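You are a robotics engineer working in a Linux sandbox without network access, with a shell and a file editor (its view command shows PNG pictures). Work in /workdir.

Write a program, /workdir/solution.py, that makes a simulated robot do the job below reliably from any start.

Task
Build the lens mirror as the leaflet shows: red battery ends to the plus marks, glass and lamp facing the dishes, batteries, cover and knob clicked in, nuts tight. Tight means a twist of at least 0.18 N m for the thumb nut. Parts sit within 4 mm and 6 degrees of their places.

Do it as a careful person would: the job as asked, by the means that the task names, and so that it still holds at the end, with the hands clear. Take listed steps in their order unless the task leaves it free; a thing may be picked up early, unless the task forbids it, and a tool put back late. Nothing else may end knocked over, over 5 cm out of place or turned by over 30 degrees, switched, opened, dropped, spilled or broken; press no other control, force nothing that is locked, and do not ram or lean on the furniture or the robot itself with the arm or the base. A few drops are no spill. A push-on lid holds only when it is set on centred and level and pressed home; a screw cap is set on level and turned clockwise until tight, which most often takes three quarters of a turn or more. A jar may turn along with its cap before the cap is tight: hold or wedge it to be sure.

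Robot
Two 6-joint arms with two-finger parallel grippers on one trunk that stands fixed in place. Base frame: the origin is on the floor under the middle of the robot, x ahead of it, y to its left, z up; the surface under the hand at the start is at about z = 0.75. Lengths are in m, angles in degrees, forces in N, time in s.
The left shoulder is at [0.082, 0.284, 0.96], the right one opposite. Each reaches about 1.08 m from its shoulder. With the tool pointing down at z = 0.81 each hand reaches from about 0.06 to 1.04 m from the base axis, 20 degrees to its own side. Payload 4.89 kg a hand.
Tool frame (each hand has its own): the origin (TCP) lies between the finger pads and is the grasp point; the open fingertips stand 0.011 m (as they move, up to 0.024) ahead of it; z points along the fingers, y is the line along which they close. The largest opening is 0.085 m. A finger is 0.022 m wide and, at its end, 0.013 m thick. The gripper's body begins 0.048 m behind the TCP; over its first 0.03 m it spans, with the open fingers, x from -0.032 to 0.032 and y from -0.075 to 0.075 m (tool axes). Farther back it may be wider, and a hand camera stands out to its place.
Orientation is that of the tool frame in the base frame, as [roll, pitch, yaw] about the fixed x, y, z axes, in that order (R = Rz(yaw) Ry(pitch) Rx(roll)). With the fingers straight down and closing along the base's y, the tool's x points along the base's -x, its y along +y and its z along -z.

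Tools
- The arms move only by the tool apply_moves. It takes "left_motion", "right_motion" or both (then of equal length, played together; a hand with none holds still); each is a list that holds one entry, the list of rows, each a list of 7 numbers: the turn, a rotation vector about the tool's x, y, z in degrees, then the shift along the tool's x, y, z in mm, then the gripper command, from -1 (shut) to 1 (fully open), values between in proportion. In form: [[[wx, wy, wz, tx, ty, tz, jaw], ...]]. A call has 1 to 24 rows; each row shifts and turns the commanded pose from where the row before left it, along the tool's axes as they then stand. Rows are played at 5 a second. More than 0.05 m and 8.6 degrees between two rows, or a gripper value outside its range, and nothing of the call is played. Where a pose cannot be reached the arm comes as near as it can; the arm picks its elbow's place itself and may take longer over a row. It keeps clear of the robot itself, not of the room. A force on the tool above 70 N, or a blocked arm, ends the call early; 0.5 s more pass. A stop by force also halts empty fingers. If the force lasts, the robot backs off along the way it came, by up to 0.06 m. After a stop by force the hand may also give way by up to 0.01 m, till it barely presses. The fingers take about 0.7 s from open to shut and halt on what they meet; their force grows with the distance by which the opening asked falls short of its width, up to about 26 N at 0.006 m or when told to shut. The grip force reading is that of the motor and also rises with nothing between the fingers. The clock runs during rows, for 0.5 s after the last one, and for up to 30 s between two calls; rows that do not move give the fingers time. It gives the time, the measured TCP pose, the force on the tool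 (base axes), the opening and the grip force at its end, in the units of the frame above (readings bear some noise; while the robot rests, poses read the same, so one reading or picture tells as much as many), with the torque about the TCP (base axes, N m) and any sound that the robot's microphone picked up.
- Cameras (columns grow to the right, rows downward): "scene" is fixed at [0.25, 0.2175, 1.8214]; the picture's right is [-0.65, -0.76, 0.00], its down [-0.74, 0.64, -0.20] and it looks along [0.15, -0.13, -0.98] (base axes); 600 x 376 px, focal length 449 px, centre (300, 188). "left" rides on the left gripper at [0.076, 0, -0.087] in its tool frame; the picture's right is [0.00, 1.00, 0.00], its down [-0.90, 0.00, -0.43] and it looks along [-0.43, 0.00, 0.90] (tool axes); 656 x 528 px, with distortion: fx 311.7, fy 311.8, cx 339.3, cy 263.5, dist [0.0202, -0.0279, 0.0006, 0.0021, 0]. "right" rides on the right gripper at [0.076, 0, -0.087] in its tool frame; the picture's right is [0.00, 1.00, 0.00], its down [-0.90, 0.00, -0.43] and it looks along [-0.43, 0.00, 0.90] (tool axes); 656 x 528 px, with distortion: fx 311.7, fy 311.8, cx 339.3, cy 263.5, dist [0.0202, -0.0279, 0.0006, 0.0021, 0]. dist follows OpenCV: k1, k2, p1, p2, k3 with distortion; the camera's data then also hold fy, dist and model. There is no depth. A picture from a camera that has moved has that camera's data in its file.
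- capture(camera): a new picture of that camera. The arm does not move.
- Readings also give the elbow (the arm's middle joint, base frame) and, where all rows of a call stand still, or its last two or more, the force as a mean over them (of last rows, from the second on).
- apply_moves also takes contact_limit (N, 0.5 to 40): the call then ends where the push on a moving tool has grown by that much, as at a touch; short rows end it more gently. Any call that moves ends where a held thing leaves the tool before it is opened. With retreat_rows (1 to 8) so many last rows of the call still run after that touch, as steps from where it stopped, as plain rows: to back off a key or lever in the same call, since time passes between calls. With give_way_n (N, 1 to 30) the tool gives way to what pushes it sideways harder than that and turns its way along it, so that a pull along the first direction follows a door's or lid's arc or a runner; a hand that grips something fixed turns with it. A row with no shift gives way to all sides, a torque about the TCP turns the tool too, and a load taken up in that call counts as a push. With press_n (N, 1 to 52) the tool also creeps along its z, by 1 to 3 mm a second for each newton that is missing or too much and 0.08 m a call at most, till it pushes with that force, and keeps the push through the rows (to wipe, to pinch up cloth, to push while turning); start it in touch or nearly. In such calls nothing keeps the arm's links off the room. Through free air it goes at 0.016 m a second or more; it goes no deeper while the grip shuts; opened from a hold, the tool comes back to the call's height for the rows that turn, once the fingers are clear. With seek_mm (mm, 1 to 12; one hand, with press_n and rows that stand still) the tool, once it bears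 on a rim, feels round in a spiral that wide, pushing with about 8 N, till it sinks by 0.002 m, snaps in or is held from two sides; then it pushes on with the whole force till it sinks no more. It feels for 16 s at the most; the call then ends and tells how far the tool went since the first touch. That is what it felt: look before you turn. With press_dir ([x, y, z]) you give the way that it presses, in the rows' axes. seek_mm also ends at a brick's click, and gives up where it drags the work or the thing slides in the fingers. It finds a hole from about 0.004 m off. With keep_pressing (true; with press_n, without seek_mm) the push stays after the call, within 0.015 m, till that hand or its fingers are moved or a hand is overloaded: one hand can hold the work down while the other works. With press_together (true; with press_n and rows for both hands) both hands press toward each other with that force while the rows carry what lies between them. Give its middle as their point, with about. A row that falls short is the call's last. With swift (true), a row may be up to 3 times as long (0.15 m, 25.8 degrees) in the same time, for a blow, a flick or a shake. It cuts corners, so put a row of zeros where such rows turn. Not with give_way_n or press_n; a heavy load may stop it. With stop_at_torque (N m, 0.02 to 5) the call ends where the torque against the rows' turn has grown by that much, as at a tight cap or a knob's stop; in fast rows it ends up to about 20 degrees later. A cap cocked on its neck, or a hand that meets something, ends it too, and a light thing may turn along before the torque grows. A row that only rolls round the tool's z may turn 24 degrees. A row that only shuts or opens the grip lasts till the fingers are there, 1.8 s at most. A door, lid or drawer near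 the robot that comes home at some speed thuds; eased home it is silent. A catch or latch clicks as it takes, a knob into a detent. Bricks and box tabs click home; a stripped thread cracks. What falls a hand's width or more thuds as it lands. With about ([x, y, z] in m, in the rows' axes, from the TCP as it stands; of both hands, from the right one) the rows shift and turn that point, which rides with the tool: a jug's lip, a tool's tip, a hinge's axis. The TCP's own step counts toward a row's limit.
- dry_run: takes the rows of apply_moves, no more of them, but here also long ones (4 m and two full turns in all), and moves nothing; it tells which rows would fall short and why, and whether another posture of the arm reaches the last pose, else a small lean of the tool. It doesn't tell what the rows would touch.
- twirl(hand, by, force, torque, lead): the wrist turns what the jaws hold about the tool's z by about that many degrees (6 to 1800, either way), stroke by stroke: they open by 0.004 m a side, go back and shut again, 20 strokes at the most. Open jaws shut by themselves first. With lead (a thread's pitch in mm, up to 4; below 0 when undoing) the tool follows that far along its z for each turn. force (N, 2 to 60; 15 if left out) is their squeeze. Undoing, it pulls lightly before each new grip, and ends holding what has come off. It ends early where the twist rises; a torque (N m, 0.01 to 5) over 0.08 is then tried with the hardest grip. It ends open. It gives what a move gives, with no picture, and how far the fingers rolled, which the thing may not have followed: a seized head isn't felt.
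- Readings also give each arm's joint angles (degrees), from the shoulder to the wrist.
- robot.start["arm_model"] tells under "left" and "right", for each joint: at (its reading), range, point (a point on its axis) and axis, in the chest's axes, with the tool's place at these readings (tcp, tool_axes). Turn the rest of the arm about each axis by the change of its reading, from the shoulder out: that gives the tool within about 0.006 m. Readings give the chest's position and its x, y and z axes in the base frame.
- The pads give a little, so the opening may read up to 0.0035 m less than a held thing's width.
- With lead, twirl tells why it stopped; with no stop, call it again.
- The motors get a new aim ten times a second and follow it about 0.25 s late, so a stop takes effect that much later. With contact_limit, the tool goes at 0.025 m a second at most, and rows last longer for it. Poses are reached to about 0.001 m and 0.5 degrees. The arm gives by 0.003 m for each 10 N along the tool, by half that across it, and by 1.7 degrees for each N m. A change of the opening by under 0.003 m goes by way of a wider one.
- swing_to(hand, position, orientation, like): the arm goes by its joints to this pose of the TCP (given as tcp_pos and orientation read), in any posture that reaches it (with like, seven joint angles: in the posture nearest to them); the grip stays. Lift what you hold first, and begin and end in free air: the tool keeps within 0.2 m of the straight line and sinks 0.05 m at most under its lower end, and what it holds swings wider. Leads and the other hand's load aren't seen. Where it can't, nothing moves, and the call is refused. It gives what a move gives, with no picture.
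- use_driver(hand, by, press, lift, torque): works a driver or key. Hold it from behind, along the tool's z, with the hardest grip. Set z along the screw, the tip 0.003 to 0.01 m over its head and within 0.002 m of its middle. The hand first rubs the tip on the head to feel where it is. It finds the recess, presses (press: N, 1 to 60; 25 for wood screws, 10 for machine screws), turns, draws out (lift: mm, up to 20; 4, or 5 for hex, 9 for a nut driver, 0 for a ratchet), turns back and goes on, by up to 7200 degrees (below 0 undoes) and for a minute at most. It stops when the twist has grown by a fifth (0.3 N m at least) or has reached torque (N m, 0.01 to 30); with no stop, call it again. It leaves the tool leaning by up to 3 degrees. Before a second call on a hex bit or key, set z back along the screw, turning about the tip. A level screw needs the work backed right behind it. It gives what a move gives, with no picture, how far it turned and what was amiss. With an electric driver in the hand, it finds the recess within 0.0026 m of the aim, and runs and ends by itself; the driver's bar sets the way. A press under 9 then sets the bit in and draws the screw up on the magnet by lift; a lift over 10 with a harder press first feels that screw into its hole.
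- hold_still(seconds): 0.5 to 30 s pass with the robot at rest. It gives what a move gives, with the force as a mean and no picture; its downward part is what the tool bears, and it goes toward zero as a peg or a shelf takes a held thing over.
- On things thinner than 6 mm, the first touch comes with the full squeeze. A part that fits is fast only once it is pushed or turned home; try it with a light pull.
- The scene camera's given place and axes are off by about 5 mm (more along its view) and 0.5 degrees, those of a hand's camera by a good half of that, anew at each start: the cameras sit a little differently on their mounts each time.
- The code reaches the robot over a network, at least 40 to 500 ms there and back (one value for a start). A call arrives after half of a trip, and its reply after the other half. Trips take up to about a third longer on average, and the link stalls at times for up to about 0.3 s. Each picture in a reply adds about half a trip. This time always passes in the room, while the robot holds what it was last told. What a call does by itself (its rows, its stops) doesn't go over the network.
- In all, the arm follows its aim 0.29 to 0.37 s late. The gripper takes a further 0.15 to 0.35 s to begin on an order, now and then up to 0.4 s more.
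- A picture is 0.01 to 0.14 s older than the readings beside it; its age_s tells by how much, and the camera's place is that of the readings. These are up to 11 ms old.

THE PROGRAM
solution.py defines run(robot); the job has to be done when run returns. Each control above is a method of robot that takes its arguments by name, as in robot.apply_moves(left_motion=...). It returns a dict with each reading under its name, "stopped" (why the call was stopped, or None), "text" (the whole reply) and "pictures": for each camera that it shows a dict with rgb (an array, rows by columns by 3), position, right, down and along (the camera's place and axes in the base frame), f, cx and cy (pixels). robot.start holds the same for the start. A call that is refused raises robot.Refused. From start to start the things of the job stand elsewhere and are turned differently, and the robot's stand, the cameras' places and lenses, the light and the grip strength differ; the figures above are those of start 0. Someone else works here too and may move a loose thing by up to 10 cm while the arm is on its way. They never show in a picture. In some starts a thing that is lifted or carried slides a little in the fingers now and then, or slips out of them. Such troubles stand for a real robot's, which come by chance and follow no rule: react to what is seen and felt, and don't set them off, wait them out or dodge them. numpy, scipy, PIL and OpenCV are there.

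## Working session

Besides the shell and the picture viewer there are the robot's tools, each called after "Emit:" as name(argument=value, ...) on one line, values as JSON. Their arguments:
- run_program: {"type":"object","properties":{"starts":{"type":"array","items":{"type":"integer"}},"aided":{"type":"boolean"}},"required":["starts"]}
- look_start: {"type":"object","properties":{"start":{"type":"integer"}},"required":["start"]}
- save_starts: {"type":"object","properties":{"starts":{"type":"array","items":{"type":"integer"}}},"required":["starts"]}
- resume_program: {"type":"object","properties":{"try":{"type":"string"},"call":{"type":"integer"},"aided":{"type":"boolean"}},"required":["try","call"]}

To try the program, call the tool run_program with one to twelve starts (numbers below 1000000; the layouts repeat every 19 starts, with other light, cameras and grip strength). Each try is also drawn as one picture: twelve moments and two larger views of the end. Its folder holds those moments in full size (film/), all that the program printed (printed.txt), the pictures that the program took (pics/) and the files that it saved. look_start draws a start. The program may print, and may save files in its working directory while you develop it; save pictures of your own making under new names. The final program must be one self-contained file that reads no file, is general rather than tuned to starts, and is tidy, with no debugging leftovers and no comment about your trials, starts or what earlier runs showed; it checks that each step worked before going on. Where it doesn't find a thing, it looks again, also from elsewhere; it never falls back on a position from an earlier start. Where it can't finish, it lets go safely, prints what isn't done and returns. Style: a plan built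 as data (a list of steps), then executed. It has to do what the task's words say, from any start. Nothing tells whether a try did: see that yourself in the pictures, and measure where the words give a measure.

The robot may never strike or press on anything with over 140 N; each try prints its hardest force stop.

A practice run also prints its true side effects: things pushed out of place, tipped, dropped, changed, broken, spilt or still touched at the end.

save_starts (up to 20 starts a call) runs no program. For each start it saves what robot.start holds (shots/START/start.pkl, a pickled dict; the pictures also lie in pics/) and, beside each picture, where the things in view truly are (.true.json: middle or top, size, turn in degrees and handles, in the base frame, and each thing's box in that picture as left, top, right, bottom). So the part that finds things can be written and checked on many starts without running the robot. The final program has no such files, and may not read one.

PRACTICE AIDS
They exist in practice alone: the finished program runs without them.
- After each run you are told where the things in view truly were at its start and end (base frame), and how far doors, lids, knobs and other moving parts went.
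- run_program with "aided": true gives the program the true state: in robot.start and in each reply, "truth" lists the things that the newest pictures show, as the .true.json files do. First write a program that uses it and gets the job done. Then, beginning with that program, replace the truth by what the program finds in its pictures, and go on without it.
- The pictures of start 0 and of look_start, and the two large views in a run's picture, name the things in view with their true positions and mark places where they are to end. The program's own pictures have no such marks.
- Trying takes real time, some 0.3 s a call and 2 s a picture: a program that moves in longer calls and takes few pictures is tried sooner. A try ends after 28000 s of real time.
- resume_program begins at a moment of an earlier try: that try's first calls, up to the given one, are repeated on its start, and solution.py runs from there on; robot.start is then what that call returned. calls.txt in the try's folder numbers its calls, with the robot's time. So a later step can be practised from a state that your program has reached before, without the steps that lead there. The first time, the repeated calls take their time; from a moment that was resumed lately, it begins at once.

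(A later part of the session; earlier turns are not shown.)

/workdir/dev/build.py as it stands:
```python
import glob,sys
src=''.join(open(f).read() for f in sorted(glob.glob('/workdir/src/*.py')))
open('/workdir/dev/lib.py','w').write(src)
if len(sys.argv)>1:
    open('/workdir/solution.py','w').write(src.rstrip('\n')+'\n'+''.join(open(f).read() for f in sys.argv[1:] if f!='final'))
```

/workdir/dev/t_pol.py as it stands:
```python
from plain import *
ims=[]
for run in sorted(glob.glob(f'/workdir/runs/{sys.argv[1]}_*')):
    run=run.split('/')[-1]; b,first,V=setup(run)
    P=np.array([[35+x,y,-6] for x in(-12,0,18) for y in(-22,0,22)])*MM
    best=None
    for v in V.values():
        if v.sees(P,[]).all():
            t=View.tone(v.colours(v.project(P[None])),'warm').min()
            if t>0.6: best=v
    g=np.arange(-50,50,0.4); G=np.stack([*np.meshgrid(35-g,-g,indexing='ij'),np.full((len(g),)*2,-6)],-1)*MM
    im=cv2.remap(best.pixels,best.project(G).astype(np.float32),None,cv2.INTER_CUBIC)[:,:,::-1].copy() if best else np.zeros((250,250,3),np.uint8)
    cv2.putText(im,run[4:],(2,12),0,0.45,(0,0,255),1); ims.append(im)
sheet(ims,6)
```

Emit:
run_program(starts=[75,2], aided=true)

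```text
start 75: the program ran to its end; ended at 516 s after 285 calls; force stops 0; side effects: none; picture: runs/024_start75/film.png
truly, at the start (base frame, m): grooved post middle [0.568, 0.134, 0.853], turned -90.0 degrees; lens dish middle [0.358, -0.089, 0.764], turned -63.0 degrees; grooved post middle [0.568, 0.064, 0.853], turned -90.0 degrees; lens dish middle [0.343, 0.046, 0.762], turned 114.0 degrees; round mirror middle [0.568, -0.333, 0.819], turned -90.0 degrees; lamp bar middle [0.59, -0.143, 0.763], turned 78.0 degrees; battery middle [0.471, 0.164, 0.763], turned -133.0 degrees; battery middle [0.532, -0.007, 0.763], turned -84.0 degrees; battery middle [0.543, 0.241, 0.757], turned 99.0 degrees; thumb nut middle [0.693, -0.061, 0.757], turned 117.0 degrees; thumb nut middle [0.346, 0.192, 0.758], turned 169.0 degrees; battery cover middle [0.642, 0.104, 0.762], turned -137.0 degrees; dimmer knob middle [0.627, -0.347, 0.757], turned 118.0 degrees; wipes box middle [0.513, 0.38, 0.758], turned -95.0 degrees; long peg middle [0.593, -0.585, 0.795], turned -90.0 degrees; lens box middle [0.408, 0.385, 0.759], turned -86.0 degrees
truly, at the end (base frame, m): grooved post middle [0.469, -0.049, 0.857], turned -90.0 degrees; lens dish middle [0.358, -0.089, 0.764], turned -63.0 degrees; grooved post middle [0.469, -0.193, 0.857], turned 90.0 degrees; lens dish middle [0.343, 0.046, 0.762], turned 114.0 degrees; round mirror middle [0.47, -0.12, 0.859], turned -90.0 degrees; lamp bar middle [0.59, -0.143, 0.763], turned 78.0 degrees; battery middle [0.471, 0.164, 0.763], turned -133.0 degrees; battery middle [0.532, -0.007, 0.763], turned -84.0 degrees; battery middle [0.543, 0.241, 0.757], turned 99.0 degrees; thumb nut middle [0.693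, -0.061, 0.757], turned 117.0 degrees; thumb nut middle [0.346, 0.192, 0.758], turned 169.0 degrees; battery cover middle [0.508, -0.121, 0.79], turned -90.0 degrees; dimmer knob middle [0.627, -0.347, 0.757], turned 118.0 degrees; bottle brush middle [0.478, -0.645, 0.812], turned -90.0 degrees; washed cap middle [0.411, -0.585, 0.767], turned -90.0 degrees; short peg middle [0.518, -0.6, 0.78], turned -90.0 degrees
truly, parts that move: brown mailer right outer wall turns from 90 (shut) to 0 (open) degrees: -0 at the start, -0 to -0 on the way, -0 at the end; brown mailer right wall top turns from 90 (shut) to 0 (open) degrees: -0 at the start, -0 to -0 on the way, -0 at the end; brown mailer right front ear turns from 90 (shut) to 0 (open) degrees: -0 at the start, -0 to -0 on the way, -0 at the end
done: battery cover
done: right post
done: left post
  mirror: the mirror does not sit right
done: mirror
the lens mirror is built

start 2: the program ran to its end; ended at 593 s after 313 calls; force stops 0; side effects: none; picture: runs/024_start2/film.png
truly, at the start (base frame, m): grooved post middle [0.518, 0.284, 0.853], turned -90.0 degrees; lens dish middle [0.31, 0.057, 0.764], turned -140.0 degrees; grooved post middle [0.518, 0.214, 0.853], turned -90.0 degrees; lens dish middle [0.411, -0.147, 0.764], turned -43.0 degrees; round mirror middle [0.518, -0.183, 0.819], turned -90.0 degrees; lamp bar middle [0.616, -0.023, 0.76], turned 51.0 degrees; battery middle [0.399, 0.282, 0.763], turned -156.0 degrees; battery middle [0.533, 0.133, 0.763], turned -65.0 degrees; battery middle [0.307, 0.319, 0.763], turned -180.0 degrees; thumb nut middle [0.489, 0.323, 0.763], turned 94.0 degrees; thumb nut middle [0.322, -0.074, 0.763], turned -74.0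 degrees; battery cover middle [0.581, 0.27, 0.762], turned -103.0 degrees; dimmer knob middle [0.321, -0.17, 0.763], turned -23.0 degrees; mirror foot middle [0.423, 0.029, 0.775], turned -90.0 degrees; mirror board middle [0.433, 0.029, 0.766], turned -90.0 degrees; mirror leaflet middle [0.813, 0.12, 0.883], turned -89.0 degrees
truly, at the end (base frame, m): grooved post middle [0.419, -0.043, 0.857], turned 90.0 degrees; lens dish middle [0.31, 0.057, 0.764], turned -141.0 degrees; grooved post middle [0.419, 0.101, 0.857], turned -90.0 degrees; lens dish middle [0.411, -0.147, 0.764], turned -43.0 degrees; round mirror middle [0.419, 0.028, 0.859], turned -90.0 degrees; lamp bar middle [0.616, -0.023, 0.76], turned 51.0 degrees; battery middle [0.399, 0.282, 0.763], turned -156.0 degrees; battery middle [0.533, 0.133, 0.763], turned -65.0 degrees; battery middle [0.307, 0.319, 0.763], turned -180.0 degrees; thumb nut middle [0.489, 0.323, 0.763], turned 94.0 degrees; thumb nut middle [0.322, -0.074, 0.763], turned -74.0 degrees; battery cover middle [0.458, 0.029, 0.79], turned 90.0 degrees; dimmer knob middle [0.321, -0.17, 0.763], turned -23.0 degrees; bottle brush middle [0.428, -0.495, 0.812], turned -90.0 degrees; short peg middle [0.468, -0.54, 0.78], turned -90.0 degrees; long peg middle [0.543, -0.555, 0.795], turned -90.0 degrees
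truly, parts that move: brown mailer right inner wall turns from 90 (shut) to 0 (open) degrees: -0 at the start, -0 to -0 on the way, -0 at the end
  battery cover: the cover is no longer where it was
done: battery cover
done: right post
done: left post
  mirror: the mirror does not sit right
done: mirror
the lens mirror is built
```

```bash
cd /workdir/dev; python build.py final; cd ..; rm -rf backup/src_025; cp -r src backup/src_025; cp solution.py backup/solution_025.py; python -m py_compile solution.py && awk 'length>120' solution.py | wc -l; grep -n -i "trace\|debug\|open(\|pickle\|truth\|start [0-9]" solution.py; wc -l solution.py; diff backup/solution_022.py solution.py
```

```text
0
2224 solution.py
219a220,234
> @dataclass
> class Front:
>     """A face of a part that shows a pattern, while the opposite one is plain.
> 
>     frame, depth: a frame whose z axis points out of the face, and how far along that axis it lies.
>     spots: places on it, each of which is compared with those a step before and behind it along x.
>     contrast: how much the spots differ from these where the face might be either.
>     """
>     frame: np.ndarray
>     depth: float
>     spots: np.ndarray
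>     step: float
>     contrast: float
> 
> 
230a246
>     front: the face, if any, by which the part is told from itself turned round.
242a259
>     front: Front = None
295a313,314
> GROOVE = Front(turn('x', 90), 9, np.array([(0, z) for z in range(95, 156, 3)]), 6.5, 0.7)
> GLASS = Front(turn('y', -90), 6.1, np.vstack([circle(r, sides=3 * r // 2) for r in range(6, 31, 4)]), 12, 0.17)
300c319
<             lookalikes=EITHER_WAY, racks=(place(95, 185, -23.5), place(95, 255, -23.5)))
---
>             lookalikes=EITHER_WAY, front=GROOVE, racks=(place(95, 185, -23.5), place(95, 255, -23.5)))
305c324
<               lookalikes=EITHER_WAY, racks=(place(95, -212, 35.7),))
---
>               lookalikes=EITHER_WAY, front=GLASS, racks=(place(95, -212, 35.7),))
711a731,744
> def faced(kind, pose, views, blockers):
>     """A part's pose, turned round if the views vote that its front is on the other side."""
>     front, votes = kind.front, 0.0
>     for view, (way, sign) in itertools.product(views if front else (), zip(EITHER_WAY, (1, -1))):
>         frame = pose @ way @ front.frame
>         rows = np.stack([loop(front.spots + (steps * front.step, 0), front.depth, frame) for steps in (-1, 0, 1)])
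>         seen = np.all([view.sees(row, blockers, 2 * MM) for row in rows], 0)
>         if seen.mean() > 0.7 and angle_between(view.eye - rows.mean((0, 1)), frame[:3, 2]) < 78:
>             before, here, behind = np.log(view.colours(view.project(rows[:, seen])) + 0.1)
>             contrast = np.percentile(np.abs(before + behind - 2 * here).max(1), 95)
>             votes += sign * min(contrast / front.contrast - 1, 1)
>     return pose @ HALF_TURN if votes < -0.3 else pose
> 
> 
729c762,764
<     return max(fits, key=merit)
---
>     best = max(fits, key=merit)
>     best.pose = faced(kind, best.pose, views, blockers)
>     return best
1617c1652
<         """Looks at parts from two sides and fits them anew. Returns those that are not to be made out.
---
>         """Looks from two sides where parts are and which way they face. Returns those that are not to be made out.
1627c1662
<                 part.pose = found.pose
---
>                 part.pose = faced(part.kind, found.pose, views, self.bench.blockers(part) + FOOT_SOLIDS)
```

Emit:
run_program(starts=[79,80,81,82,83,84,85,86,87,88,89,90])

```text
start 79: the program ran to its end; ended at 1861 s after 783 calls; force stops 0; side effects: none; picture: runs/025_start79/film.png
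truly, at the start (base frame, m): grooved post middle [0.468, 0.284, 0.853], turned -90.0 degrees; lens dish middle [0.228, 0.137, 0.758], turned 62.0 degrees; grooved post middle [0.468, 0.214, 0.853], turned -90.0 degrees; lens dish middle [0.534, -0.134, 0.758], turned -24.0 degrees; round mirror middle [0.468, -0.183, 0.819], turned -90.0 degrees; lamp bar middle [0.344, -0.181, 0.763], turned -66.0 degrees; battery middle [0.42, 0.336, 0.763], turned -47.0 degrees; battery middle [0.488, 0.082, 0.763], turned -124.0 degrees; battery middle [0.402, 0.235, 0.763], turned 81.0 degrees; thumb nut middle [0.238, 0.214, 0.757], turned -159.0 degrees; thumb nut middle [0.56, -0.06, 0.757], turned 68.0 degrees; battery cover middle [0.537, 0.163, 0.762], turned -179.0 degrees; dimmer knob middle [0.248, -0.028, 0.761], turned 154.0 degrees; wipes box middle [0.413, 0.53, 0.758], turned -95.0 degrees; mirror leaflet middle [0.709, 0.057, 0.883], turned -95.0 degrees; lens box middle [0.308, 0.535, 0.759], turned -86.0 degrees
truly, at the end (base frame, m): grooved post middle [0.369, -0.043, 0.857], turned 89.0 degrees; lens dish middle [0.331, 0.078, 0.786], turned 20.0 degrees; grooved post middle [0.37, 0.101, 0.857], turned -92.0 degrees; lens dish middle [0.332, -0.019, 0.786], turned 38.0 degrees; round mirror middle [0.369, 0.028, 0.859], turned -90.0 degrees; lamp bar middle [0.366, 0.03, 0.933], turned -90.0 degrees; thumb nut middle [0.37, 0.105, 0.947], turned 128.0 degrees; thumb nut middle [0.369, -0.047, 0.947], turned 54.0 degrees; battery cover middle [0.409, 0.029, 0.79], turned 89.0 degrees; dimmer knob middle [0.332, 0.029, 0.792], turned 156.0 degrees; bottle brush middle [0.378, -0.495, 0.812], turned -90.0 degrees; long peg middle [0.493, -0.555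, 0.795], turned -90.0 degrees; short peg middle [0.418, -0.54, 0.78], turned -90.0 degrees; long peg middle [0.493, -0.495, 0.795], turned -90.0 degrees; long peg middle [0.493, -0.435, 0.795], turned -90.0 degrees; short peg middle [0.418, -0.45, 0.78], turned -90.0 degrees
truly, parts that move: brown mailer right inner wall turns from 90 (shut) to 0 (open) degrees: -0 at the start, -0 to -0 on the way, -0 at the end
done: middle battery
done: left battery
done: right battery
done: battery cover
done: dimmer knob
done: blue dish
done: green dish
done: right post
done: left post
done: mirror
done: lamp bar
done: right nut
  left nut: the left hand was stopped on its way (stopped in row 15 (left hand): the held thing left the tool; the commanded pose is now the measured one)
done: left nut
the lens mirror is built

start 80: the program ran to its end; ended at 1627 s after 745 calls; force stops 0; side effects: none; picture: runs/025_start80/film.png
truly, at the start (base frame, m): grooved post middle [0.568, 0.234, 0.853], turned -90.0 degrees; lens dish middle [0.338, -0.209, 0.761], turned 118.0 degrees; grooved post middle [0.568, 0.164, 0.853], turned -90.0 degrees; lens dish middle [0.632, -0.238, 0.758], turned 42.0 degrees; round mirror middle [0.568, -0.233, 0.819], turned -90.0 degrees; lamp bar middle [0.476, -0.233, 0.763], turned -90.0 degrees; battery middle [0.583, 0.312, 0.757], turned -109.0 degrees; battery middle [0.653, 0.243, 0.757], turned 9.0 degrees; battery middle [0.439, 0.315, 0.757], turned -19.0 degrees; thumb nut middle [0.577, 0.073, 0.763], turned -85.0 degrees; thumb nut middle [0.637, -0.147, 0.757], turned 70.0 degrees; battery cover middle [0.506, 0.223, 0.764], turned 76.0 degrees; dimmer knob middle [0.336, -0.278, 0.757],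 turned 6.0 degrees; mirror foot middle [0.473, -0.021, 0.775], turned -90.0 degrees; mirror board middle [0.483, -0.021, 0.766], turned -90.0 degrees; mirror leaflet middle [0.867, 0.069, 0.883], turned -87.0 degrees
truly, at the end (base frame, m): grooved post middle [0.468, -0.093, 0.857], turned 89.0 degrees; lens dish middle [0.431, 0.028, 0.786], turned 86.0 degrees; grooved post middle [0.469, 0.051, 0.857], turned -92.0 degrees; lens dish middle [0.431, -0.069, 0.786], turned 71.0 degrees; round mirror middle [0.469, -0.02, 0.859], turned -90.0 degrees; lamp bar middle [0.466, -0.021, 0.933], turned -89.0 degrees; thumb nut middle [0.468, -0.097, 0.947], turned -129.0 degrees; thumb nut middle [0.469, 0.056, 0.947], turned 65.0 degrees; battery cover middle [0.508, -0.021, 0.79], turned 90.0 degrees; dimmer knob middle [0.431, -0.02, 0.792], turned 52.0 degrees; bottle brush middle [0.478, -0.545, 0.812], turned -90.0 degrees; washed cap middle [0.411, -0.545, 0.767], turned -90.0 degrees; washed cap middle [0.411, -0.605, 0.767], turned -90.0 degrees; washed cap middle [0.411, -0.485, 0.767], turned -90.0 degrees; short peg middle [0.518, -0.59, 0.78], turned -90.0 degrees; short peg middle [0.518, -0.5, 0.78], turned -90.0 degrees
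truly, parts that move: brown mailer right inner wall turns from 90 (shut) to 0 (open) degrees: -0 at the start, -0 to -0 on the way, -0 at the end; brown mailer right wall top turns from 90 (shut) to 0 (open) degrees: -0 at the start, -0 to -0 on the way, -0 at the end
done: middle battery
done: left battery
done: right battery
done: battery cover
done: dimmer knob
done: blue dish
done: green dish
done: right post
done: left post
done: mirror
done: lamp bar
done: right nut
done: left nut
the lens mirror is built

start 81: the program ran to its end; ended at 1956 s after 771 calls; force stops 0; side effects: none; picture: runs/025_start81/film.png
truly, at the start (base frame, m): grooved post middle [0.518, 0.184, 0.853], turned -90.0 degrees; lens dish middle [0.579, -0.315, 0.761], turned 129.0 degrees; grooved post middle [0.518, 0.114, 0.853], turned -90.0 degrees; lens dish middle [0.604, -0.135, 0.758], turned -81.0 degrees; round mirror middle [0.518, -0.283, 0.819], turned -90.0 degrees; lamp bar middle [0.384, -0.247, 0.763], turned 146.0 degrees; battery middle [0.363, 0.094, 0.763], turned -102.0 degrees; battery middle [0.529, 0.01, 0.763], turned 3.0 degrees; battery middle [0.606, 0.127, 0.757], turned 68.0 degrees; thumb nut middle [0.28, 0.064, 0.757], turned -97.0 degrees; thumb nut middle [0.478, 0.274, 0.757], turned 101.0 degrees; battery cover middle [0.366, 0.28, 0.761], turned 44.0 degrees; dimmer knob middle [0.34, -0.384, 0.762], turned -163.0 degrees; mirror leaflet middle [0.75, -0.187, 0.883], turned -90.0 degrees; long peg middle [0.543, -0.535, 0.795], turned -90.0 degrees; long peg middle [0.543, -0.595, 0.795], turned -90.0 degrees
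truly, at the end (base frame, m): grooved post middle [0.418, -0.142, 0.857], turned 88.0 degrees; lens dish middle [0.382, -0.022, 0.786], turned -176.0 degrees; grooved post middle [0.42, 0.002, 0.857], turned -92.0 degrees; lens dish middle [0.38, -0.117, 0.786], turned -86.0 degrees; round mirror middle [0.419, -0.07, 0.859], turned -90.0 degrees; lamp bar middle [0.416, -0.069, 0.933], turned -90.0 degrees; thumb nut middle [0.418, -0.146, 0.947], turned -127.0 degrees; thumb nut middle [0.42, 0.006, 0.947], turned 42.0 degrees; battery cover middle [0.458, -0.07, 0.79], turned 89.0 degrees; dimmer knob middle [0.381, -0.07, 0.792], turned -74.0 degrees; bottle brush middle [0.428, -0.595, 0.812], turned -90.0 degrees; short peg middle [0.468, -0.55, 0.78], turned -90.0 degrees; long peg middle [0.543, -0.535, 0.795], turned -90.0 degrees; long peg middle [0.543, -0.595, 0.795], turned -90.0 degrees; washed cap middle [0.361, -0.535, 0.767], turned -90.0 degrees; short peg middle [0.468, -0.64, 0.78], turned -90.0 degrees
truly, parts that move: brown mailer right inner wall turns from 90 (shut) to 0 (open) degrees: -0 at the start, -0 to -0 on the way, -0 at the end; brown mailer right wall top turns from 90 (shut) to 0 (open) degrees: -0 at the start, -0 to -0 on the way, -0 at the end; brown mailer right outer wall turns from 90 (shut) to 0 (open) degrees: -0 at the start, -0 to -0 on the way, -0 at the end
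done: middle battery
done: left battery
done: right battery
done: battery cover
done: dimmer knob
done: blue dish
done: green dish
done: right post
done: left post
done: mirror
done: lamp bar
done: right nut
done: left nut
the lens mirror is built

start 82: the program ran to its end; ended at 1776 s after 765 calls; force stops 0; side effects: none; picture: runs/025_start82/film.png
truly, at the start (base frame, m): grooved post middle [0.568, 0.184, 0.853], turned -90.0 degrees; lens dish middle [0.341, -0.042, 0.761], turned 93.0 degrees; grooved post middle [0.568, 0.114, 0.853], turned -90.0 degrees; lens dish middle [0.591, 0.035, 0.764], turned -144.0 degrees; round mirror middle [0.568, -0.283, 0.819], turned -90.0 degrees; lamp bar middle [0.456, -0.425, 0.757], turned 176.0 degrees; battery middle [0.501, 0.224, 0.763], turned 97.0 degrees; battery middle [0.502, 0.29, 0.757], turned 1.0 degrees; battery middle [0.568, -0.06, 0.763], turned 175.0 degrees; thumb nut middle [0.438, 0.232, 0.763], turned -124.0 degrees; thumb nut middle [0.635, 0.162, 0.757], turned -124.0 degrees; battery cover middle [0.622, -0.157, 0.763], turned -97.0 degrees; dimmer knob middle [0.601, -0.238, 0.763], turned 5.0 degrees; mirror foot middle [0.473, -0.071, 0.775], turned -90.0 degrees; mirror board middle [0.483, -0.071, 0.766], turned -90.0 degrees; wipes box middle [0.513, 0.43, 0.758], turned -95.0 degrees
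truly, at the end (base frame, m): grooved post middle [0.467, 0.002, 0.857], turned -91.0 degrees; lens dish middle [0.429, -0.022, 0.786], turned 62.0 degrees; grooved post middle [0.468, -0.142, 0.857], turned 90.0 degrees; lens dish middle [0.43, -0.118, 0.786], turned -169.0 degrees; round mirror middle [0.468, -0.07, 0.859], turned -89.0 degrees; lamp bar middle [0.466, -0.07, 0.933], turned -89.0 degrees; thumb nut middle [0.468, -0.146, 0.947], turned -179.0 degrees; thumb nut middle [0.467, 0.006, 0.947], turned -173.0 degrees; battery cover middle [0.507, -0.07, 0.79], turned -90.0 degrees; dimmer knob middle [0.43, -0.07, 0.792], turned 35.0 degrees; bottle brush middle [0.478, -0.595, 0.812], turned -90.0 degrees; washed cap middle [0.411, -0.535, 0.767], turned -90.0 degrees; washed cap middle [0.411, -0.595, 0.767], turned -90.0 degrees; short peg middle [0.518, -0.55, 0.78], turned -90.0 degrees; washed cap middle [0.411, -0.655, 0.767], turned -90.0 degrees; short peg middle [0.518, -0.64, 0.78], turned -90.0 degrees
truly, parts that move: brown mailer right inner wall turns from 90 (shut) to 0 (open) degrees: -0 at the start, -0 to -0 on the way, -0 at the end; brown mailer right wall top turns from 90 (shut) to 0 (open) degrees: -0 at the start, -0 to -0 on the way, -0 at the end; brown mailer right outer wall turns from 90 (shut) to 0 (open) degrees: -0 at the start, -0 to -0 on the way, -0 at the end
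done: middle battery
done: left battery
  right battery: the battery is no longer where it was
done: right battery
done: battery cover
done: dimmer knob
done: blue dish
done: green dish
done: right post
done: left post
done: mirror
done: lamp bar
done: right nut
done: left nut
the lens mirror is built

start 83: the program ran to its end; ended at 1684 s after 742 calls; force stops 0; side effects: none; picture: runs/025_start83/film.png
truly, at the start (base frame, m): grooved post middle [0.568, 0.134, 0.853], turned -90.0 degrees; lens dish middle [0.329, -0.4, 0.758], turned 12.0 degrees; grooved post middle [0.568, 0.064, 0.853], turned -90.0 degrees; lens dish middle [0.34, -0.194, 0.761], turned -124.0 degrees; round mirror middle [0.568, -0.333, 0.819], turned -90.0 degrees; lamp bar middle [0.476, -0.333, 0.763], turned -90.0 degrees; battery middle [0.419, 0.208, 0.76], turned 7.0 degrees; battery middle [0.606, 0.212, 0.757], turned -108.0 degrees; battery middle [0.49, 0.168, 0.763], turned 35.0 degrees; thumb nut middle [0.441, 0.276, 0.757], turned 133.0 degrees; thumb nut middle [0.319, 0.09, 0.757], turned -122.0 degrees; battery cover middle [0.627, -0.099, 0.763], turned -62.0 degrees; dimmer knob middle [0.328, -0.258, 0.757], turned -100.0 degrees; wipes box middle [0.513, 0.38, 0.758], turned -95.0 degrees; mirror leaflet middle [0.819, -0.163, 0.883], turned -81.0 degrees; lens box middle [0.408, 0.385, 0.759], turned -86.0 degrees
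truly, at the end (base frame, m): grooved post middle [0.469, -0.193, 0.857], turned 88.0 degrees; lens dish middle [0.431, -0.072, 0.786], turned 74.0 degrees; grooved post middle [0.47, -0.049, 0.857], turned -92.0 degrees; lens dish middle [0.43, -0.168, 0.786], turned -161.0 degrees; round mirror middle [0.469, -0.121, 0.859], turned -90.0 degrees; lamp bar middle [0.467, -0.122, 0.933], turned -90.0 degrees; thumb nut middle [0.469, -0.197, 0.947], turned 41.0 degrees; thumb nut middle [0.47, -0.045, 0.947], turned -156.0 degrees; battery cover middle [0.508, -0.121, 0.79], turned -91.0 degrees; dimmer knob middle [0.431, -0.121, 0.792], turned -99.0 degrees; bottle brush middle [0.478, -0.645, 0.812], turned -90.0 degrees; washed cap middle [0.411, -0.585, 0.767], turned -90.0 degrees; short peg middle [0.518, -0.6, 0.78], turned -90.0 degrees; washed cap middle [0.411, -0.645, 0.767], turned -90.0 degrees; long peg middle [0.593, -0.585, 0.795], turned -90.0 degrees; washed cap middle [0.411, -0.705, 0.767], turned -90.0 degrees
truly, parts that move: brown mailer right outer wall turns from 90 (shut) to 0 (open) degrees: -0 at the start, -0 to -0 on the way, -0 at the end; brown mailer right wall top turns from 90 (shut) to 0 (open) degrees: -0 at the start, -0 to -0 on the way, -0 at the end; brown mailer right front ear turns from 90 (shut) to 0 (open) degrees: -0 at the start, -0 to -0 on the way, -0 at the end; brown mailer right inner wall turns from 90 (shut) to 0 (open) degrees: -0 at the start, -0 to -0 on the way, -0 at the end
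done: middle battery
done: left battery
done: right battery
done: battery cover
done: dimmer knob
done: blue dish
done: green dish
done: right post
done: left post
done: mirror
done: lamp bar
  right nut: the nut is no longer where it was
  right nut: the left hand was stopped on its way (stopped in row 8 (left hand): the held thing left the tool; the commanded pose is now the measured one)
done: right nut
done: left nut
the lens mirror is built

start 84: the program ran to its end; ended at 2132 s after 950 calls; force stops 0; side effects: none; picture: runs/025_start84/film.png
truly, at the start (base frame, m): grooved post middle [0.518, 0.284, 0.853], turned -90.0 degrees; lens dish middle [0.575, -0.246, 0.761], turned -65.0 degrees; grooved post middle [0.518, 0.214, 0.853], turned -90.0 degrees; lens dish middle [0.26, -0.112, 0.758], turned -71.0 degrees; round mirror middle [0.518, -0.183, 0.819], turned -90.0 degrees; lamp bar middle [0.441, -0.306, 0.757], turned -171.0 degrees; battery middle [0.269, 0.138, 0.757], turned 135.0 degrees; battery middle [0.277, 0.31, 0.757], turned 43.0 degrees; battery middle [0.278, -0.035, 0.757], turned 83.0 degrees; thumb nut middle [0.586, 0.096, 0.757], turned 22.0 degrees; thumb nut middle [0.345, 0.19, 0.763], turned -90.0 degrees; battery cover middle [0.451, 0.309, 0.764], turned 108.0 degrees; dimmer knob middle [0.268, -0.267, 0.757], turned -107.0 degrees; long peg middle [0.543, -0.435, 0.795], turned -90.0 degrees; mirror leaflet middle [0.772, -0.095, 0.883], turned -105.0 degrees; short peg middle [0.468, -0.45, 0.78], turned -90.0 degrees
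truly, at the end (base frame, m): grooved post middle [0.42, -0.043, 0.857], turned 90.0 degrees; lens dish middle [0.381, 0.077, 0.786], turned -23.0 degrees; grooved post middle [0.419, 0.101, 0.857], turned -90.0 degrees; lens dish middle [0.382, -0.019, 0.786], turned -68.0 degrees; round mirror middle [0.581, -0.189, 0.769], turned -90.0 degrees; lamp bar middle [0.441, -0.306, 0.757], turned -171.0 degrees; thumb nut middle [0.586, 0.096, 0.757], turned 22.0 degrees; thumb nut middle [0.345, 0.19, 0.763], turned -90.0 degrees; battery cover middle [0.458, 0.029, 0.79], turned 90.0 degrees; dimmer knob middle [0.381, 0.029, 0.792], turned -77.0 degrees; bottle brush middle [0.428, -0.495, 0.812], turned -90.0 degrees; short peg middle [0.468, -0.54, 0.78], turned -90.0 degrees; long peg middle [0.543, -0.555, 0.795], turned -90.0 degrees; washed cap middle [0.361, -0.555, 0.767], turned -90.0 degrees; long peg middle [0.543, -0.495, 0.795], turned -90.0 degrees; washed cap middle [0.361, -0.495, 0.767], turned -90.0 degrees
truly, parts that move: brown mailer right inner wall turns from 90 (shut) to 0 (open) degrees: -0 at the start, -0 to -0 on the way, -0 at the end
done: middle battery
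done: left battery
done: right battery
done: battery cover
done: dimmer knob
done: blue dish
  green dish: the right hand was stopped on its way (stopped in row 12 (right hand): the held thing left the tool; the commanded pose is now the measured one)
done: green dish
  right post: the left hand was stopped on its way (stopped in row 16 (left hand): the held thing left the tool; the commanded pose is now the measured one)
done: right post
done: left post
  mirror: the mirror does not go in
  mirror: the mirror is no longer where it was
  mirror: the mirror is no longer where it was
  mirror: the fingers had no room at the mirror
  mirror: the mirror did not come up with the fingers
  mirror: the mirror did not come up with the fingers
  mirror: the mirror is no longer where it was
not done: mirror, lamp bar, right nut, left nut

start 85: the program ran to its end; ended at 1616 s after 759 calls; force stops 0; side effects: none; picture: runs/025_start85/film.png
truly, at the start (base frame, m): grooved post middle [0.518, 0.184, 0.853], turned -90.0 degrees; lens dish middle [0.62, -0.201, 0.758], turned 34.0 degrees; grooved post middle [0.518, 0.114, 0.853], turned -90.0 degrees; lens dish middle [0.58, -0.024, 0.758], turned -78.0 degrees; round mirror middle [0.518, -0.283, 0.819], turned -90.0 degrees; lamp bar middle [0.426, -0.283, 0.763], turned -90.0 degrees; battery middle [0.47, 0.053, 0.763], turned 89.0 degrees; battery middle [0.276, -0.028, 0.757], turned -89.0 degrees; battery middle [0.323, 0.26, 0.757], turned 93.0 degrees; thumb nut middle [0.317, -0.157, 0.763], turned 81.0 degrees; thumb nut middle [0.283, -0.214, 0.757], turned 150.0 degrees; battery cover middle [0.438, 0.229, 0.764], turned 54.0 degrees; dimmer knob middle [0.473, -0.309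, 0.763], turned -36.0 degrees; mirror leaflet middle [0.799, -0.145, 0.883], turned -80.0 degrees; long peg middle [0.543, -0.535, 0.795], turned -90.0 degrees; mirror board middle [0.433, -0.071, 0.766], turned -90.0 degrees
truly, at the end (base frame, m): grooved post middle [0.419, 0.001, 0.857], turned -92.0 degrees; lens dish middle [0.381, -0.022, 0.786], turned 56.0 degrees; grooved post middle [0.419, -0.142, 0.857], turned 89.0 degrees; lens dish middle [0.381, -0.119, 0.786], turned -124.0 degrees; round mirror middle [0.419, -0.07, 0.859], turned -90.0 degrees; lamp bar middle [0.416, -0.069, 0.933], turned -90.0 degrees; thumb nut middle [0.419, -0.147, 0.947], turned 55.0 degrees; thumb nut middle [0.419, 0.006, 0.947], turned 128.0 degrees; battery cover middle [0.458, -0.071, 0.79], turned 90.0 degrees; dimmer knob middle [0.381, -0.071, 0.792], turned 8.0 degrees; bottle brush middle [0.428, -0.595, 0.812], turned -90.0 degrees; short peg middle [0.468, -0.55, 0.78], turned -90.0 degrees; long peg middle [0.543, -0.535, 0.795], turned -90.0 degrees; long peg middle [0.543, -0.595, 0.795], turned -90.0 degrees; washed cap middle [0.361, -0.535, 0.767], turned -90.0 degrees; short peg middle [0.468, -0.64, 0.78], turned -90.0 degrees
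truly, parts that move: brown mailer right inner wall turns from 90 (shut) to 0 (open) degrees: -0 at the start, -0 to -0 on the way, -0 at the end; brown mailer right wall top turns from 90 (shut) to 0 (open) degrees: -0 at the start, -0 to -0 on the way, -0 at the end; brown mailer right outer wall turns from 90 (shut) to 0 (open) degrees: -0 at the start, -0 to -0 on the way, -0 at the end
done: middle battery
done: left battery
  right battery: the left hand was stopped on its way (stopped in row 7 (left hand): the held thing left the tool; the commanded pose is now the measured one)
done: right battery
done: battery cover
done: dimmer knob
done: blue dish
done: green dish
done: right post
done: left post
done: mirror
done: lamp bar
done: right nut
done: left nut
the lens mirror is built

start 86: the program ran to its end; ended at 3222 s after 1300 calls; force stops 0; side effects: none; picture: runs/025_start86/film.png
truly, at the start (base frame, m): grooved post middle [0.618, 0.234, 0.853], turned -90.0 degrees; lens dish middle [0.676, -0.143, 0.761], turned 130.0 degrees; grooved post middle [0.618, 0.164, 0.853], turned -90.0 degrees; lens dish middle [0.396, -0.259, 0.762], turned 37.0 degrees; round mirror middle [0.618, -0.233, 0.819], turned -90.0 degrees; lamp bar middle [0.488, -0.237, 0.763], turned 103.0 degrees; battery middle [0.391, 0.244, 0.757], turned -178.0 degrees; battery middle [0.569, 0.21, 0.763], turned 71.0 degrees; battery middle [0.709, 0.047, 0.757], turned 34.0 degrees; thumb nut middle [0.372, 0.072, 0.757], turned 180.0 degrees; thumb nut middle [0.38, 0.16, 0.757], turned -107.0 degrees; battery cover middle [0.394, -0.087, 0.763], turned -76.0 degrees; dimmer knob middle [0.382, -0.395, 0.757], turned -164.0 degrees; long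 peg middle [0.643, -0.485, 0.795], turned -90.0 degrees; short peg middle [0.568, -0.5, 0.78], turned -90.0 degrees; bottle brush middle [0.528, -0.545, 0.812], turned -90.0 degrees
truly, at the end (base frame, m): grooved post middle [0.519, -0.093, 0.857], turned 89.0 degrees; lens dish middle [0.482, 0.027, 0.786], turned 176.0 degrees; grooved post middle [0.52, 0.051, 0.857], turned -92.0 degrees; lens dish middle [0.481, -0.069, 0.786], turned 90.0 degrees; round mirror middle [0.519, -0.021, 0.859], turned -90.0 degrees; lamp bar middle [0.517, -0.022, 0.933], turned -89.0 degrees; thumb nut middle [0.52, 0.055, 0.947], turned 89.0 degrees; thumb nut middle [0.519, -0.098, 0.947], turned -153.0 degrees; battery cover middle [0.559, -0.021, 0.79], turned -90.0 degrees; dimmer knob middle [0.482, -0.021, 0.792], turned -119.0 degrees; bottle brush middle [0.528, -0.545, 0.812], turned -90.0 degrees; washed cap middle [0.461, -0.545, 0.767], turned -90.0 degrees; washed cap middle [0.461, -0.605, 0.767], turned -90.0 degrees; washed cap middle [0.461, -0.485, 0.767], turned -90.0 degrees; lens box middle [0.458, 0.485, 0.759], turned -86.0 degrees; short peg middle [0.568, -0.59, 0.78], turned -90.0 degrees
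truly, parts that move: brown mailer right inner wall turns from 90 (shut) to 0 (open) degrees: -0 at the start, -0 to -0 on the way, -0 at the end; brown mailer right wall top turns from 90 (shut) to 0 (open) degrees: -0 at the start, -0 to -0 on the way, -0 at the end
done: middle battery
done: left battery
done: right battery
done: battery cover
done: dimmer knob
done: blue dish
done: green dish
  right post: the left hand was stopped on its way (stopped in row 24 (left hand): the held thing left the tool; the commanded pose is now the measured one)
done: right post
done: left post
done: mirror
done: lamp bar
done: right nut
  left nut: the left hand was stopped on its way (stopped in row 18 (left hand): the held thing left the tool; the commanded pose is now the measured one)
  left nut: the fingers met something on their way to the nut
  left nut: the nut does not sit right
  left nut: the nut does not go on its stud
  left nut: the right hand was stopped on its way (stopped in row 24 (right hand): the held thing left the tool; the commanded pose is now the measured one)
done: left nut
the lens mirror is built

start 87: the program ran to its end; ended at 1672 s after 784 calls; force stops 0; side effects: none; picture: runs/025_start87/film.png
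truly, at the start (base frame, m): grooved post middle [0.518, 0.234, 0.853], turned -90.0 degrees; lens dish middle [0.396, -0.263, 0.764], turned -16.0 degrees; grooved post middle [0.518, 0.164, 0.853], turned -90.0 degrees; lens dish middle [0.558, -0.072, 0.764], turned 49.0 degrees; round mirror middle [0.518, -0.233, 0.819], turned -90.0 degrees; lamp bar middle [0.459, -0.26, 0.763], turned 83.0 degrees; battery middle [0.253, 0.008, 0.757], turned 53.0 degrees; battery middle [0.328, 0.326, 0.757], turned -112.0 degrees; battery middle [0.269, 0.155, 0.757], turned 175.0 degrees; thumb nut middle [0.535, 0.32, 0.757], turned -138.0 degrees; thumb nut middle [0.314, 0.244, 0.763], turned 94.0 degrees; battery cover middle [0.656, 0.167, 0.758], turned 47.0 degrees; dimmer knob middle [0.566, -0.212, 0.762], turned 8.0 degrees; mirror leaflet middle [0.717, -0.156, 0.883], turned -93.0 degrees; mirror foot middle [0.423, -0.021, 0.775], turned -90.0 degrees; mirror board middle [0.433, -0.021, 0.766], turned -90.0 degrees
truly, at the end (base frame, m): grooved post middle [0.419, -0.093, 0.857], turned 89.0 degrees; lens dish middle [0.382, 0.028, 0.786], turned 21.0 degrees; grooved post middle [0.419, 0.051, 0.857], turned -92.0 degrees; lens dish middle [0.381, -0.069, 0.786], turned 49.0 degrees; round mirror middle [0.419, -0.021, 0.859], turned -90.0 degrees; lamp bar middle [0.417, -0.022, 0.933], turned -89.0 degrees; thumb nut middle [0.418, -0.097, 0.947], turned 149.0 degrees; thumb nut middle [0.419, 0.055, 0.947], turned 46.0 degrees; battery cover middle [0.458, -0.022, 0.79], turned -90.0 degrees; dimmer knob middle [0.381, -0.021, 0.792], turned 36.0 degrees; bottle brush middle [0.428, -0.545, 0.812], turned -90.0 degrees; short peg middle [0.468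, -0.59, 0.78], turned -90.0 degrees; short peg middle [0.468, -0.5, 0.78], turned -90.0 degrees; long peg middle [0.543, -0.545, 0.795], turned -90.0 degrees; long peg middle [0.543, -0.605, 0.795], turned -90.0 degrees; washed cap middle [0.361, -0.545, 0.767], turned -90.0 degrees
truly, parts that move: brown mailer right inner wall turns from 90 (shut) to 0 (open) degrees: -0 at the start, -0 to -0 on the way, -0 at the end
done: middle battery
done: left battery
done: right battery
  battery cover: the cover did not come up with the fingers
done: battery cover
done: dimmer knob
done: blue dish
done: green dish
done: right post
done: left post
done: mirror
done: lamp bar
done: right nut
done: left nut
the lens mirror is built

start 88: the program ran to its end; ended at 1715 s after 800 calls; force stops 0; side effects: none; picture: runs/025_start88/film.png
truly, at the start (base frame, m): grooved post middle [0.668, 0.134, 0.853], turned -90.0 degrees; lens dish middle [0.733, -0.238, 0.758], turned 13.0 degrees; grooved post middle [0.668, 0.064, 0.853], turned -90.0 degrees; lens dish middle [0.471, -0.157, 0.764], turned -179.0 degrees; round mirror middle [0.668, -0.333, 0.819], turned -90.0 degrees; lamp bar middle [0.538, -0.392, 0.763], turned 171.0 degrees; battery middle [0.582, 0.21, 0.76], turned 170.0 degrees; battery middle [0.538, 0.208, 0.76], turned -27.0 degrees; battery middle [0.644, 0.199, 0.757], turned -98.0 degrees; thumb nut middle [0.448, -0.013, 0.76], turned 165.0 degrees; thumb nut middle [0.419, 0.183, 0.757], turned -23.0 degrees; battery cover middle [0.755, 0.016, 0.76], turned -9.0 degrees; dimmer knob middle [0.414, -0.152, 0.757], turned 122.0 degrees; wipes box middle [0.613, 0.38, 0.758], turned -95.0 degrees; lens box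 middle [0.508, 0.385, 0.759], turned -86.0 degrees; mirror foot middle [0.573, -0.121, 0.775], turned -90.0 degrees
truly, at the end (base frame, m): grooved post middle [0.569, -0.193, 0.857], turned 89.0 degrees; lens dish middle [0.531, -0.073, 0.786], turned 59.0 degrees; grooved post middle [0.569, -0.049, 0.857], turned -92.0 degrees; lens dish middle [0.532, -0.169, 0.786], turned 150.0 degrees; round mirror middle [0.57, -0.121, 0.859], turned -90.0 degrees; lamp bar middle [0.567, -0.12, 0.933], turned -89.0 degrees; thumb nut middle [0.57, -0.045, 0.947], turned 155.0 degrees; thumb nut middle [0.569, -0.197, 0.947], turned -81.0 degrees; battery cover middle [0.608, -0.121, 0.79], turned -90.0 degrees; dimmer knob middle [0.531, -0.121, 0.792], turned 106.0 degrees; bottle brush middle [0.578, -0.645, 0.812], turned -90.0 degrees; washed cap middle [0.511, -0.585, 0.767], turned -90.0 degrees; brown mailer right front ear middle [0.467, 0.578, 0.751], turned to -0.0 degrees (shut 90.0, open 0.0); washed cap middle [0.511, -0.645, 0.767], turned -90.0 degrees; brown mailer right outer wall middle [0.546, 0.567, 0.751], turned to -0.0 degrees (shut 90.0, open 0.0); brown mailer front wall middle [0.466, 0.68, 0.751], turned to 0.0 degrees (shut 90.0, open 0.0)
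truly, parts that move: brown mailer right front ear turns from 90 (shut) to 0 (open) degrees: -0 at the start, -0 to -0 on the way, -0 at the end; brown mailer right outer wall turns from 90 (shut) to 0 (open) degrees: -0 at the start, -0 to -0 on the way, -0 at the end; brown mailer right wall top turns from 90 (shut) to 0 (open) degrees: -0 at the start, -0 to -0 on the way, -0 at the end; brown mailer right inner wall turns from 90 (shut) to 0 (open) degrees: -0 at the start, -0 to -0 on the way, -0 at the end; brown mailer front wall turns from 90 (shut) to 0 (open) degrees: 0 at the start, 0 to 0 on the way, 0 at the end
done: middle battery
done: left battery
done: right battery
done: battery cover
done: dimmer knob
  blue dish: the right hand was stopped on its way (stopped in row 15 (right hand): the held thing left the tool; the commanded pose is now the measured one)
done: blue dish
done: green dish
done: right post
done: left post
done: mirror
done: lamp bar
done: right nut
done: left nut
the lens mirror is built

start 89: the program ran to its end; ended at 1680 s after 745 calls; force stops 0; side effects: none; picture: runs/025_start89/film.png
truly, at the start (base frame, m): grooved post middle [0.568, 0.284, 0.853], turned -90.0 degrees; lens dish middle [0.508, -0.235, 0.764], turned 41.0 degrees; grooved post middle [0.568, 0.214, 0.853], turned -90.0 degrees; lens dish middle [0.671, -0.059, 0.758], turned -148.0 degrees; round mirror middle [0.568, -0.183, 0.819], turned -90.0 degrees; lamp bar middle [0.324, -0.197, 0.757], turned -88.0 degrees; battery middle [0.458, 0.295, 0.763], turned 77.0 degrees; battery middle [0.601, 0.181, 0.763], turned -3.0 degrees; battery middle [0.429, -0.087, 0.763], turned 82.0 degrees; thumb nut middle [0.335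, 0.027, 0.757], turned 23.0 degrees; thumb nut middle [0.317, 0.179, 0.757], turned -114.0 degrees; battery cover middle [0.638, 0.332, 0.762], turned -68.0 degrees; dimmer knob middle [0.522, -0.121, 0.763], turned 134.0 degrees; mirror foot middle [0.473, 0.029, 0.775], turned -90.0 degrees; mirror board middle [0.483, 0.029, 0.766], turned -90.0 degrees; mirror leaflet middle [0.846, 0.08, 0.883], turned -97.0 degrees
truly, at the end (base frame, m): grooved post middle [0.469, -0.043, 0.857], turned 89.0 degrees; lens dish middle [0.431, 0.078, 0.786], turned 10.0 degrees; grooved post middle [0.47, 0.101, 0.857], turned -92.0 degrees; lens dish middle [0.431, -0.019, 0.786], turned 166.0 degrees; round mirror middle [0.469, 0.029, 0.859], turned -90.0 degrees; lamp bar middle [0.467, 0.029, 0.933], turned -89.0 degrees; thumb nut middle [0.469, -0.047, 0.947], turned -23.0 degrees; thumb nut middle [0.47, 0.105, 0.947], turned -142.0 degrees; battery cover middle [0.508, 0.029, 0.79], turned -90.0 degrees; dimmer knob middle [0.431, 0.029, 0.792], turned 164.0 degrees; bottle brush middle [0.478, -0.495, 0.812], turned -90.0 degrees; washed cap middle [0.411, -0.555, 0.767], turned -90.0 degrees; washed cap middle [0.411, -0.495, 0.767], turned -90.0 degrees; short peg middle [0.518, -0.54, 0.78], turned -90.0 degrees; lens box middle [0.408, 0.535, 0.759], turned -86.0 degrees; washed cap middle [0.411, -0.435, 0.767], turned -90.0 degrees
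truly, parts that move: brown mailer right inner wall turns from 90 (shut) to 0 (open) degrees: -0 at the start, -0 to -0 on the way, -0 at the end
done: middle battery
done: left battery
done: right battery
done: battery cover
done: dimmer knob
done: blue dish
done: green dish
done: right post
done: left post
done: mirror
done: lamp bar
done: right nut
done: left nut
the lens mirror is built

start 90: the program ran to its end; ended at 1961 s after 799 calls; force stops 0; side effects: none; picture: runs/025_start90/film.png
truly, at the start (base frame, m): grooved post middle [0.618, 0.134, 0.853], turned -90.0 degrees; lens dish middle [0.404, -0.461, 0.758], turned 152.0 degrees; grooved post middle [0.618, 0.064, 0.853], turned -90.0 degrees; lens dish middle [0.526, -0.323, 0.764], turned 57.0 degrees; round mirror middle [0.618, -0.333, 0.819], turned -90.0 degrees; lamp bar middle [0.711, -0.299, 0.757], turned -89.0 degrees; battery middle [0.401, 0.067, 0.762], turned 98.0 degrees; battery middle [0.495, 0.117, 0.763], turned 154.0 degrees; battery middle [0.649, 0.099, 0.763], turned 3.0 degrees; thumb nut middle [0.677, -0.106, 0.757], turned -95.0 degrees; thumb nut middle [0.526, 0.223, 0.757], turned -77.0 degrees; battery cover middle [0.743, 0.113, 0.758], turned 89.0 degrees; dimmer knob middle [0.668, -0.326, 0.761], turned -132.0 degrees; long peg middle [0.643, -0.585, 0.795], turned -90.0 degrees; bottle brush middle [0.528, -0.645, 0.812], turned -90.0 degrees; short peg middle [0.568, -0.6, 0.78], turned -90.0 degrees
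truly, at the end (base frame, m): grooved post middle [0.519, -0.193, 0.857], turned 88.0 degrees; lens dish middle [0.483, -0.072, 0.786], turned -163.0 degrees; grooved post middle [0.521, -0.049, 0.857], turned -92.0 degrees; lens dish middle [0.482, -0.168, 0.786], turned 38.0 degrees; round mirror middle [0.52, -0.12, 0.859], turned -91.0 degrees; lamp bar middle [0.517, -0.121, 0.933], turned -90.0 degrees; thumb nut middle [0.521, -0.045, 0.947], turned -121.0 degrees; thumb nut middle [0.519, -0.197, 0.947], turned -142.0 degrees; battery cover middle [0.559, -0.121, 0.79], turned 90.0 degrees; dimmer knob middle [0.482, -0.121, 0.792], turned -136.0 degrees; bottle brush middle [0.528, -0.645, 0.812], turned -90.0 degrees; washed cap middle [0.461, -0.585, 0.767], turned -90.0 degrees; washed cap middle [0.461, -0.645, 0.767], turned -90.0 degrees; short peg middle [0.568, -0.6, 0.78], turned -90.0 degrees; washed cap middle [0.461, -0.705, 0.767], turned -90.0 degrees; short peg middle [0.568, -0.69, 0.78], turned -90.0 degrees
truly, parts that move: brown mailer right front ear turns from 90 (shut) to 0 (open) degrees: -0 at the start, -0 to -0 on the way, -0 at the end; brown mailer right outer wall turns from 90 (shut) to 0 (open) degrees: -0 at the start, -0 to -0 on the way, -0 at the end; brown mailer right wall top turns from 90 (shut) to 0 (open) degrees: -0 at the start, -0 to -0 on the way, -0 at the end; brown mailer right inner wall turns from 90 (shut) to 0 (open) degrees: -0 at the start, -0 to -0 on the way, -0 at the end
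done: middle battery
done: left battery
done: right battery
done: battery cover
done: dimmer knob
done: blue dish
done: green dish
done: right post
done: left post
done: mirror
done: lamp bar
done: right nut
done: left nut
the lens mirror is built
```

```bash
cd /workdir; cmp solution.py backup/solution_025.py && cmp solution.py runs/025_start84/solution.py && echo same; ls runs/025_start84/pics | grep png | sort -n | tail -48 | tr '\n' ' '; cd dev; timeout 400 python t_pol.py 025
```

```text
same
801_left.png 804_left.png 810_right.png 813_right.png 816_right.png 819_right.png 824_left.png 827_left.png 831_left.png 835_left.png 839_left.png 842_left.png 848_right.png 852_right.png 855_right.png 858_right.png 862_right.png 865_right.png 877_left.png 880_left.png 883_left.png 886_left.png 889_left.png 892_left.png 896_left.png 901_right.png 904_right.png 907_right.png 910_right.png 914_right.png 928_right.png 931_right.png 935_right.png 941_left.png 944_left.png 947_left.png 950_left.png 955_right.png 958_right.png 961_right.png 964_right.png 971_left.png 990_right.png 993_right.png 996_right.png 1000_right.png 1004_right.png 1007_right.png 
```

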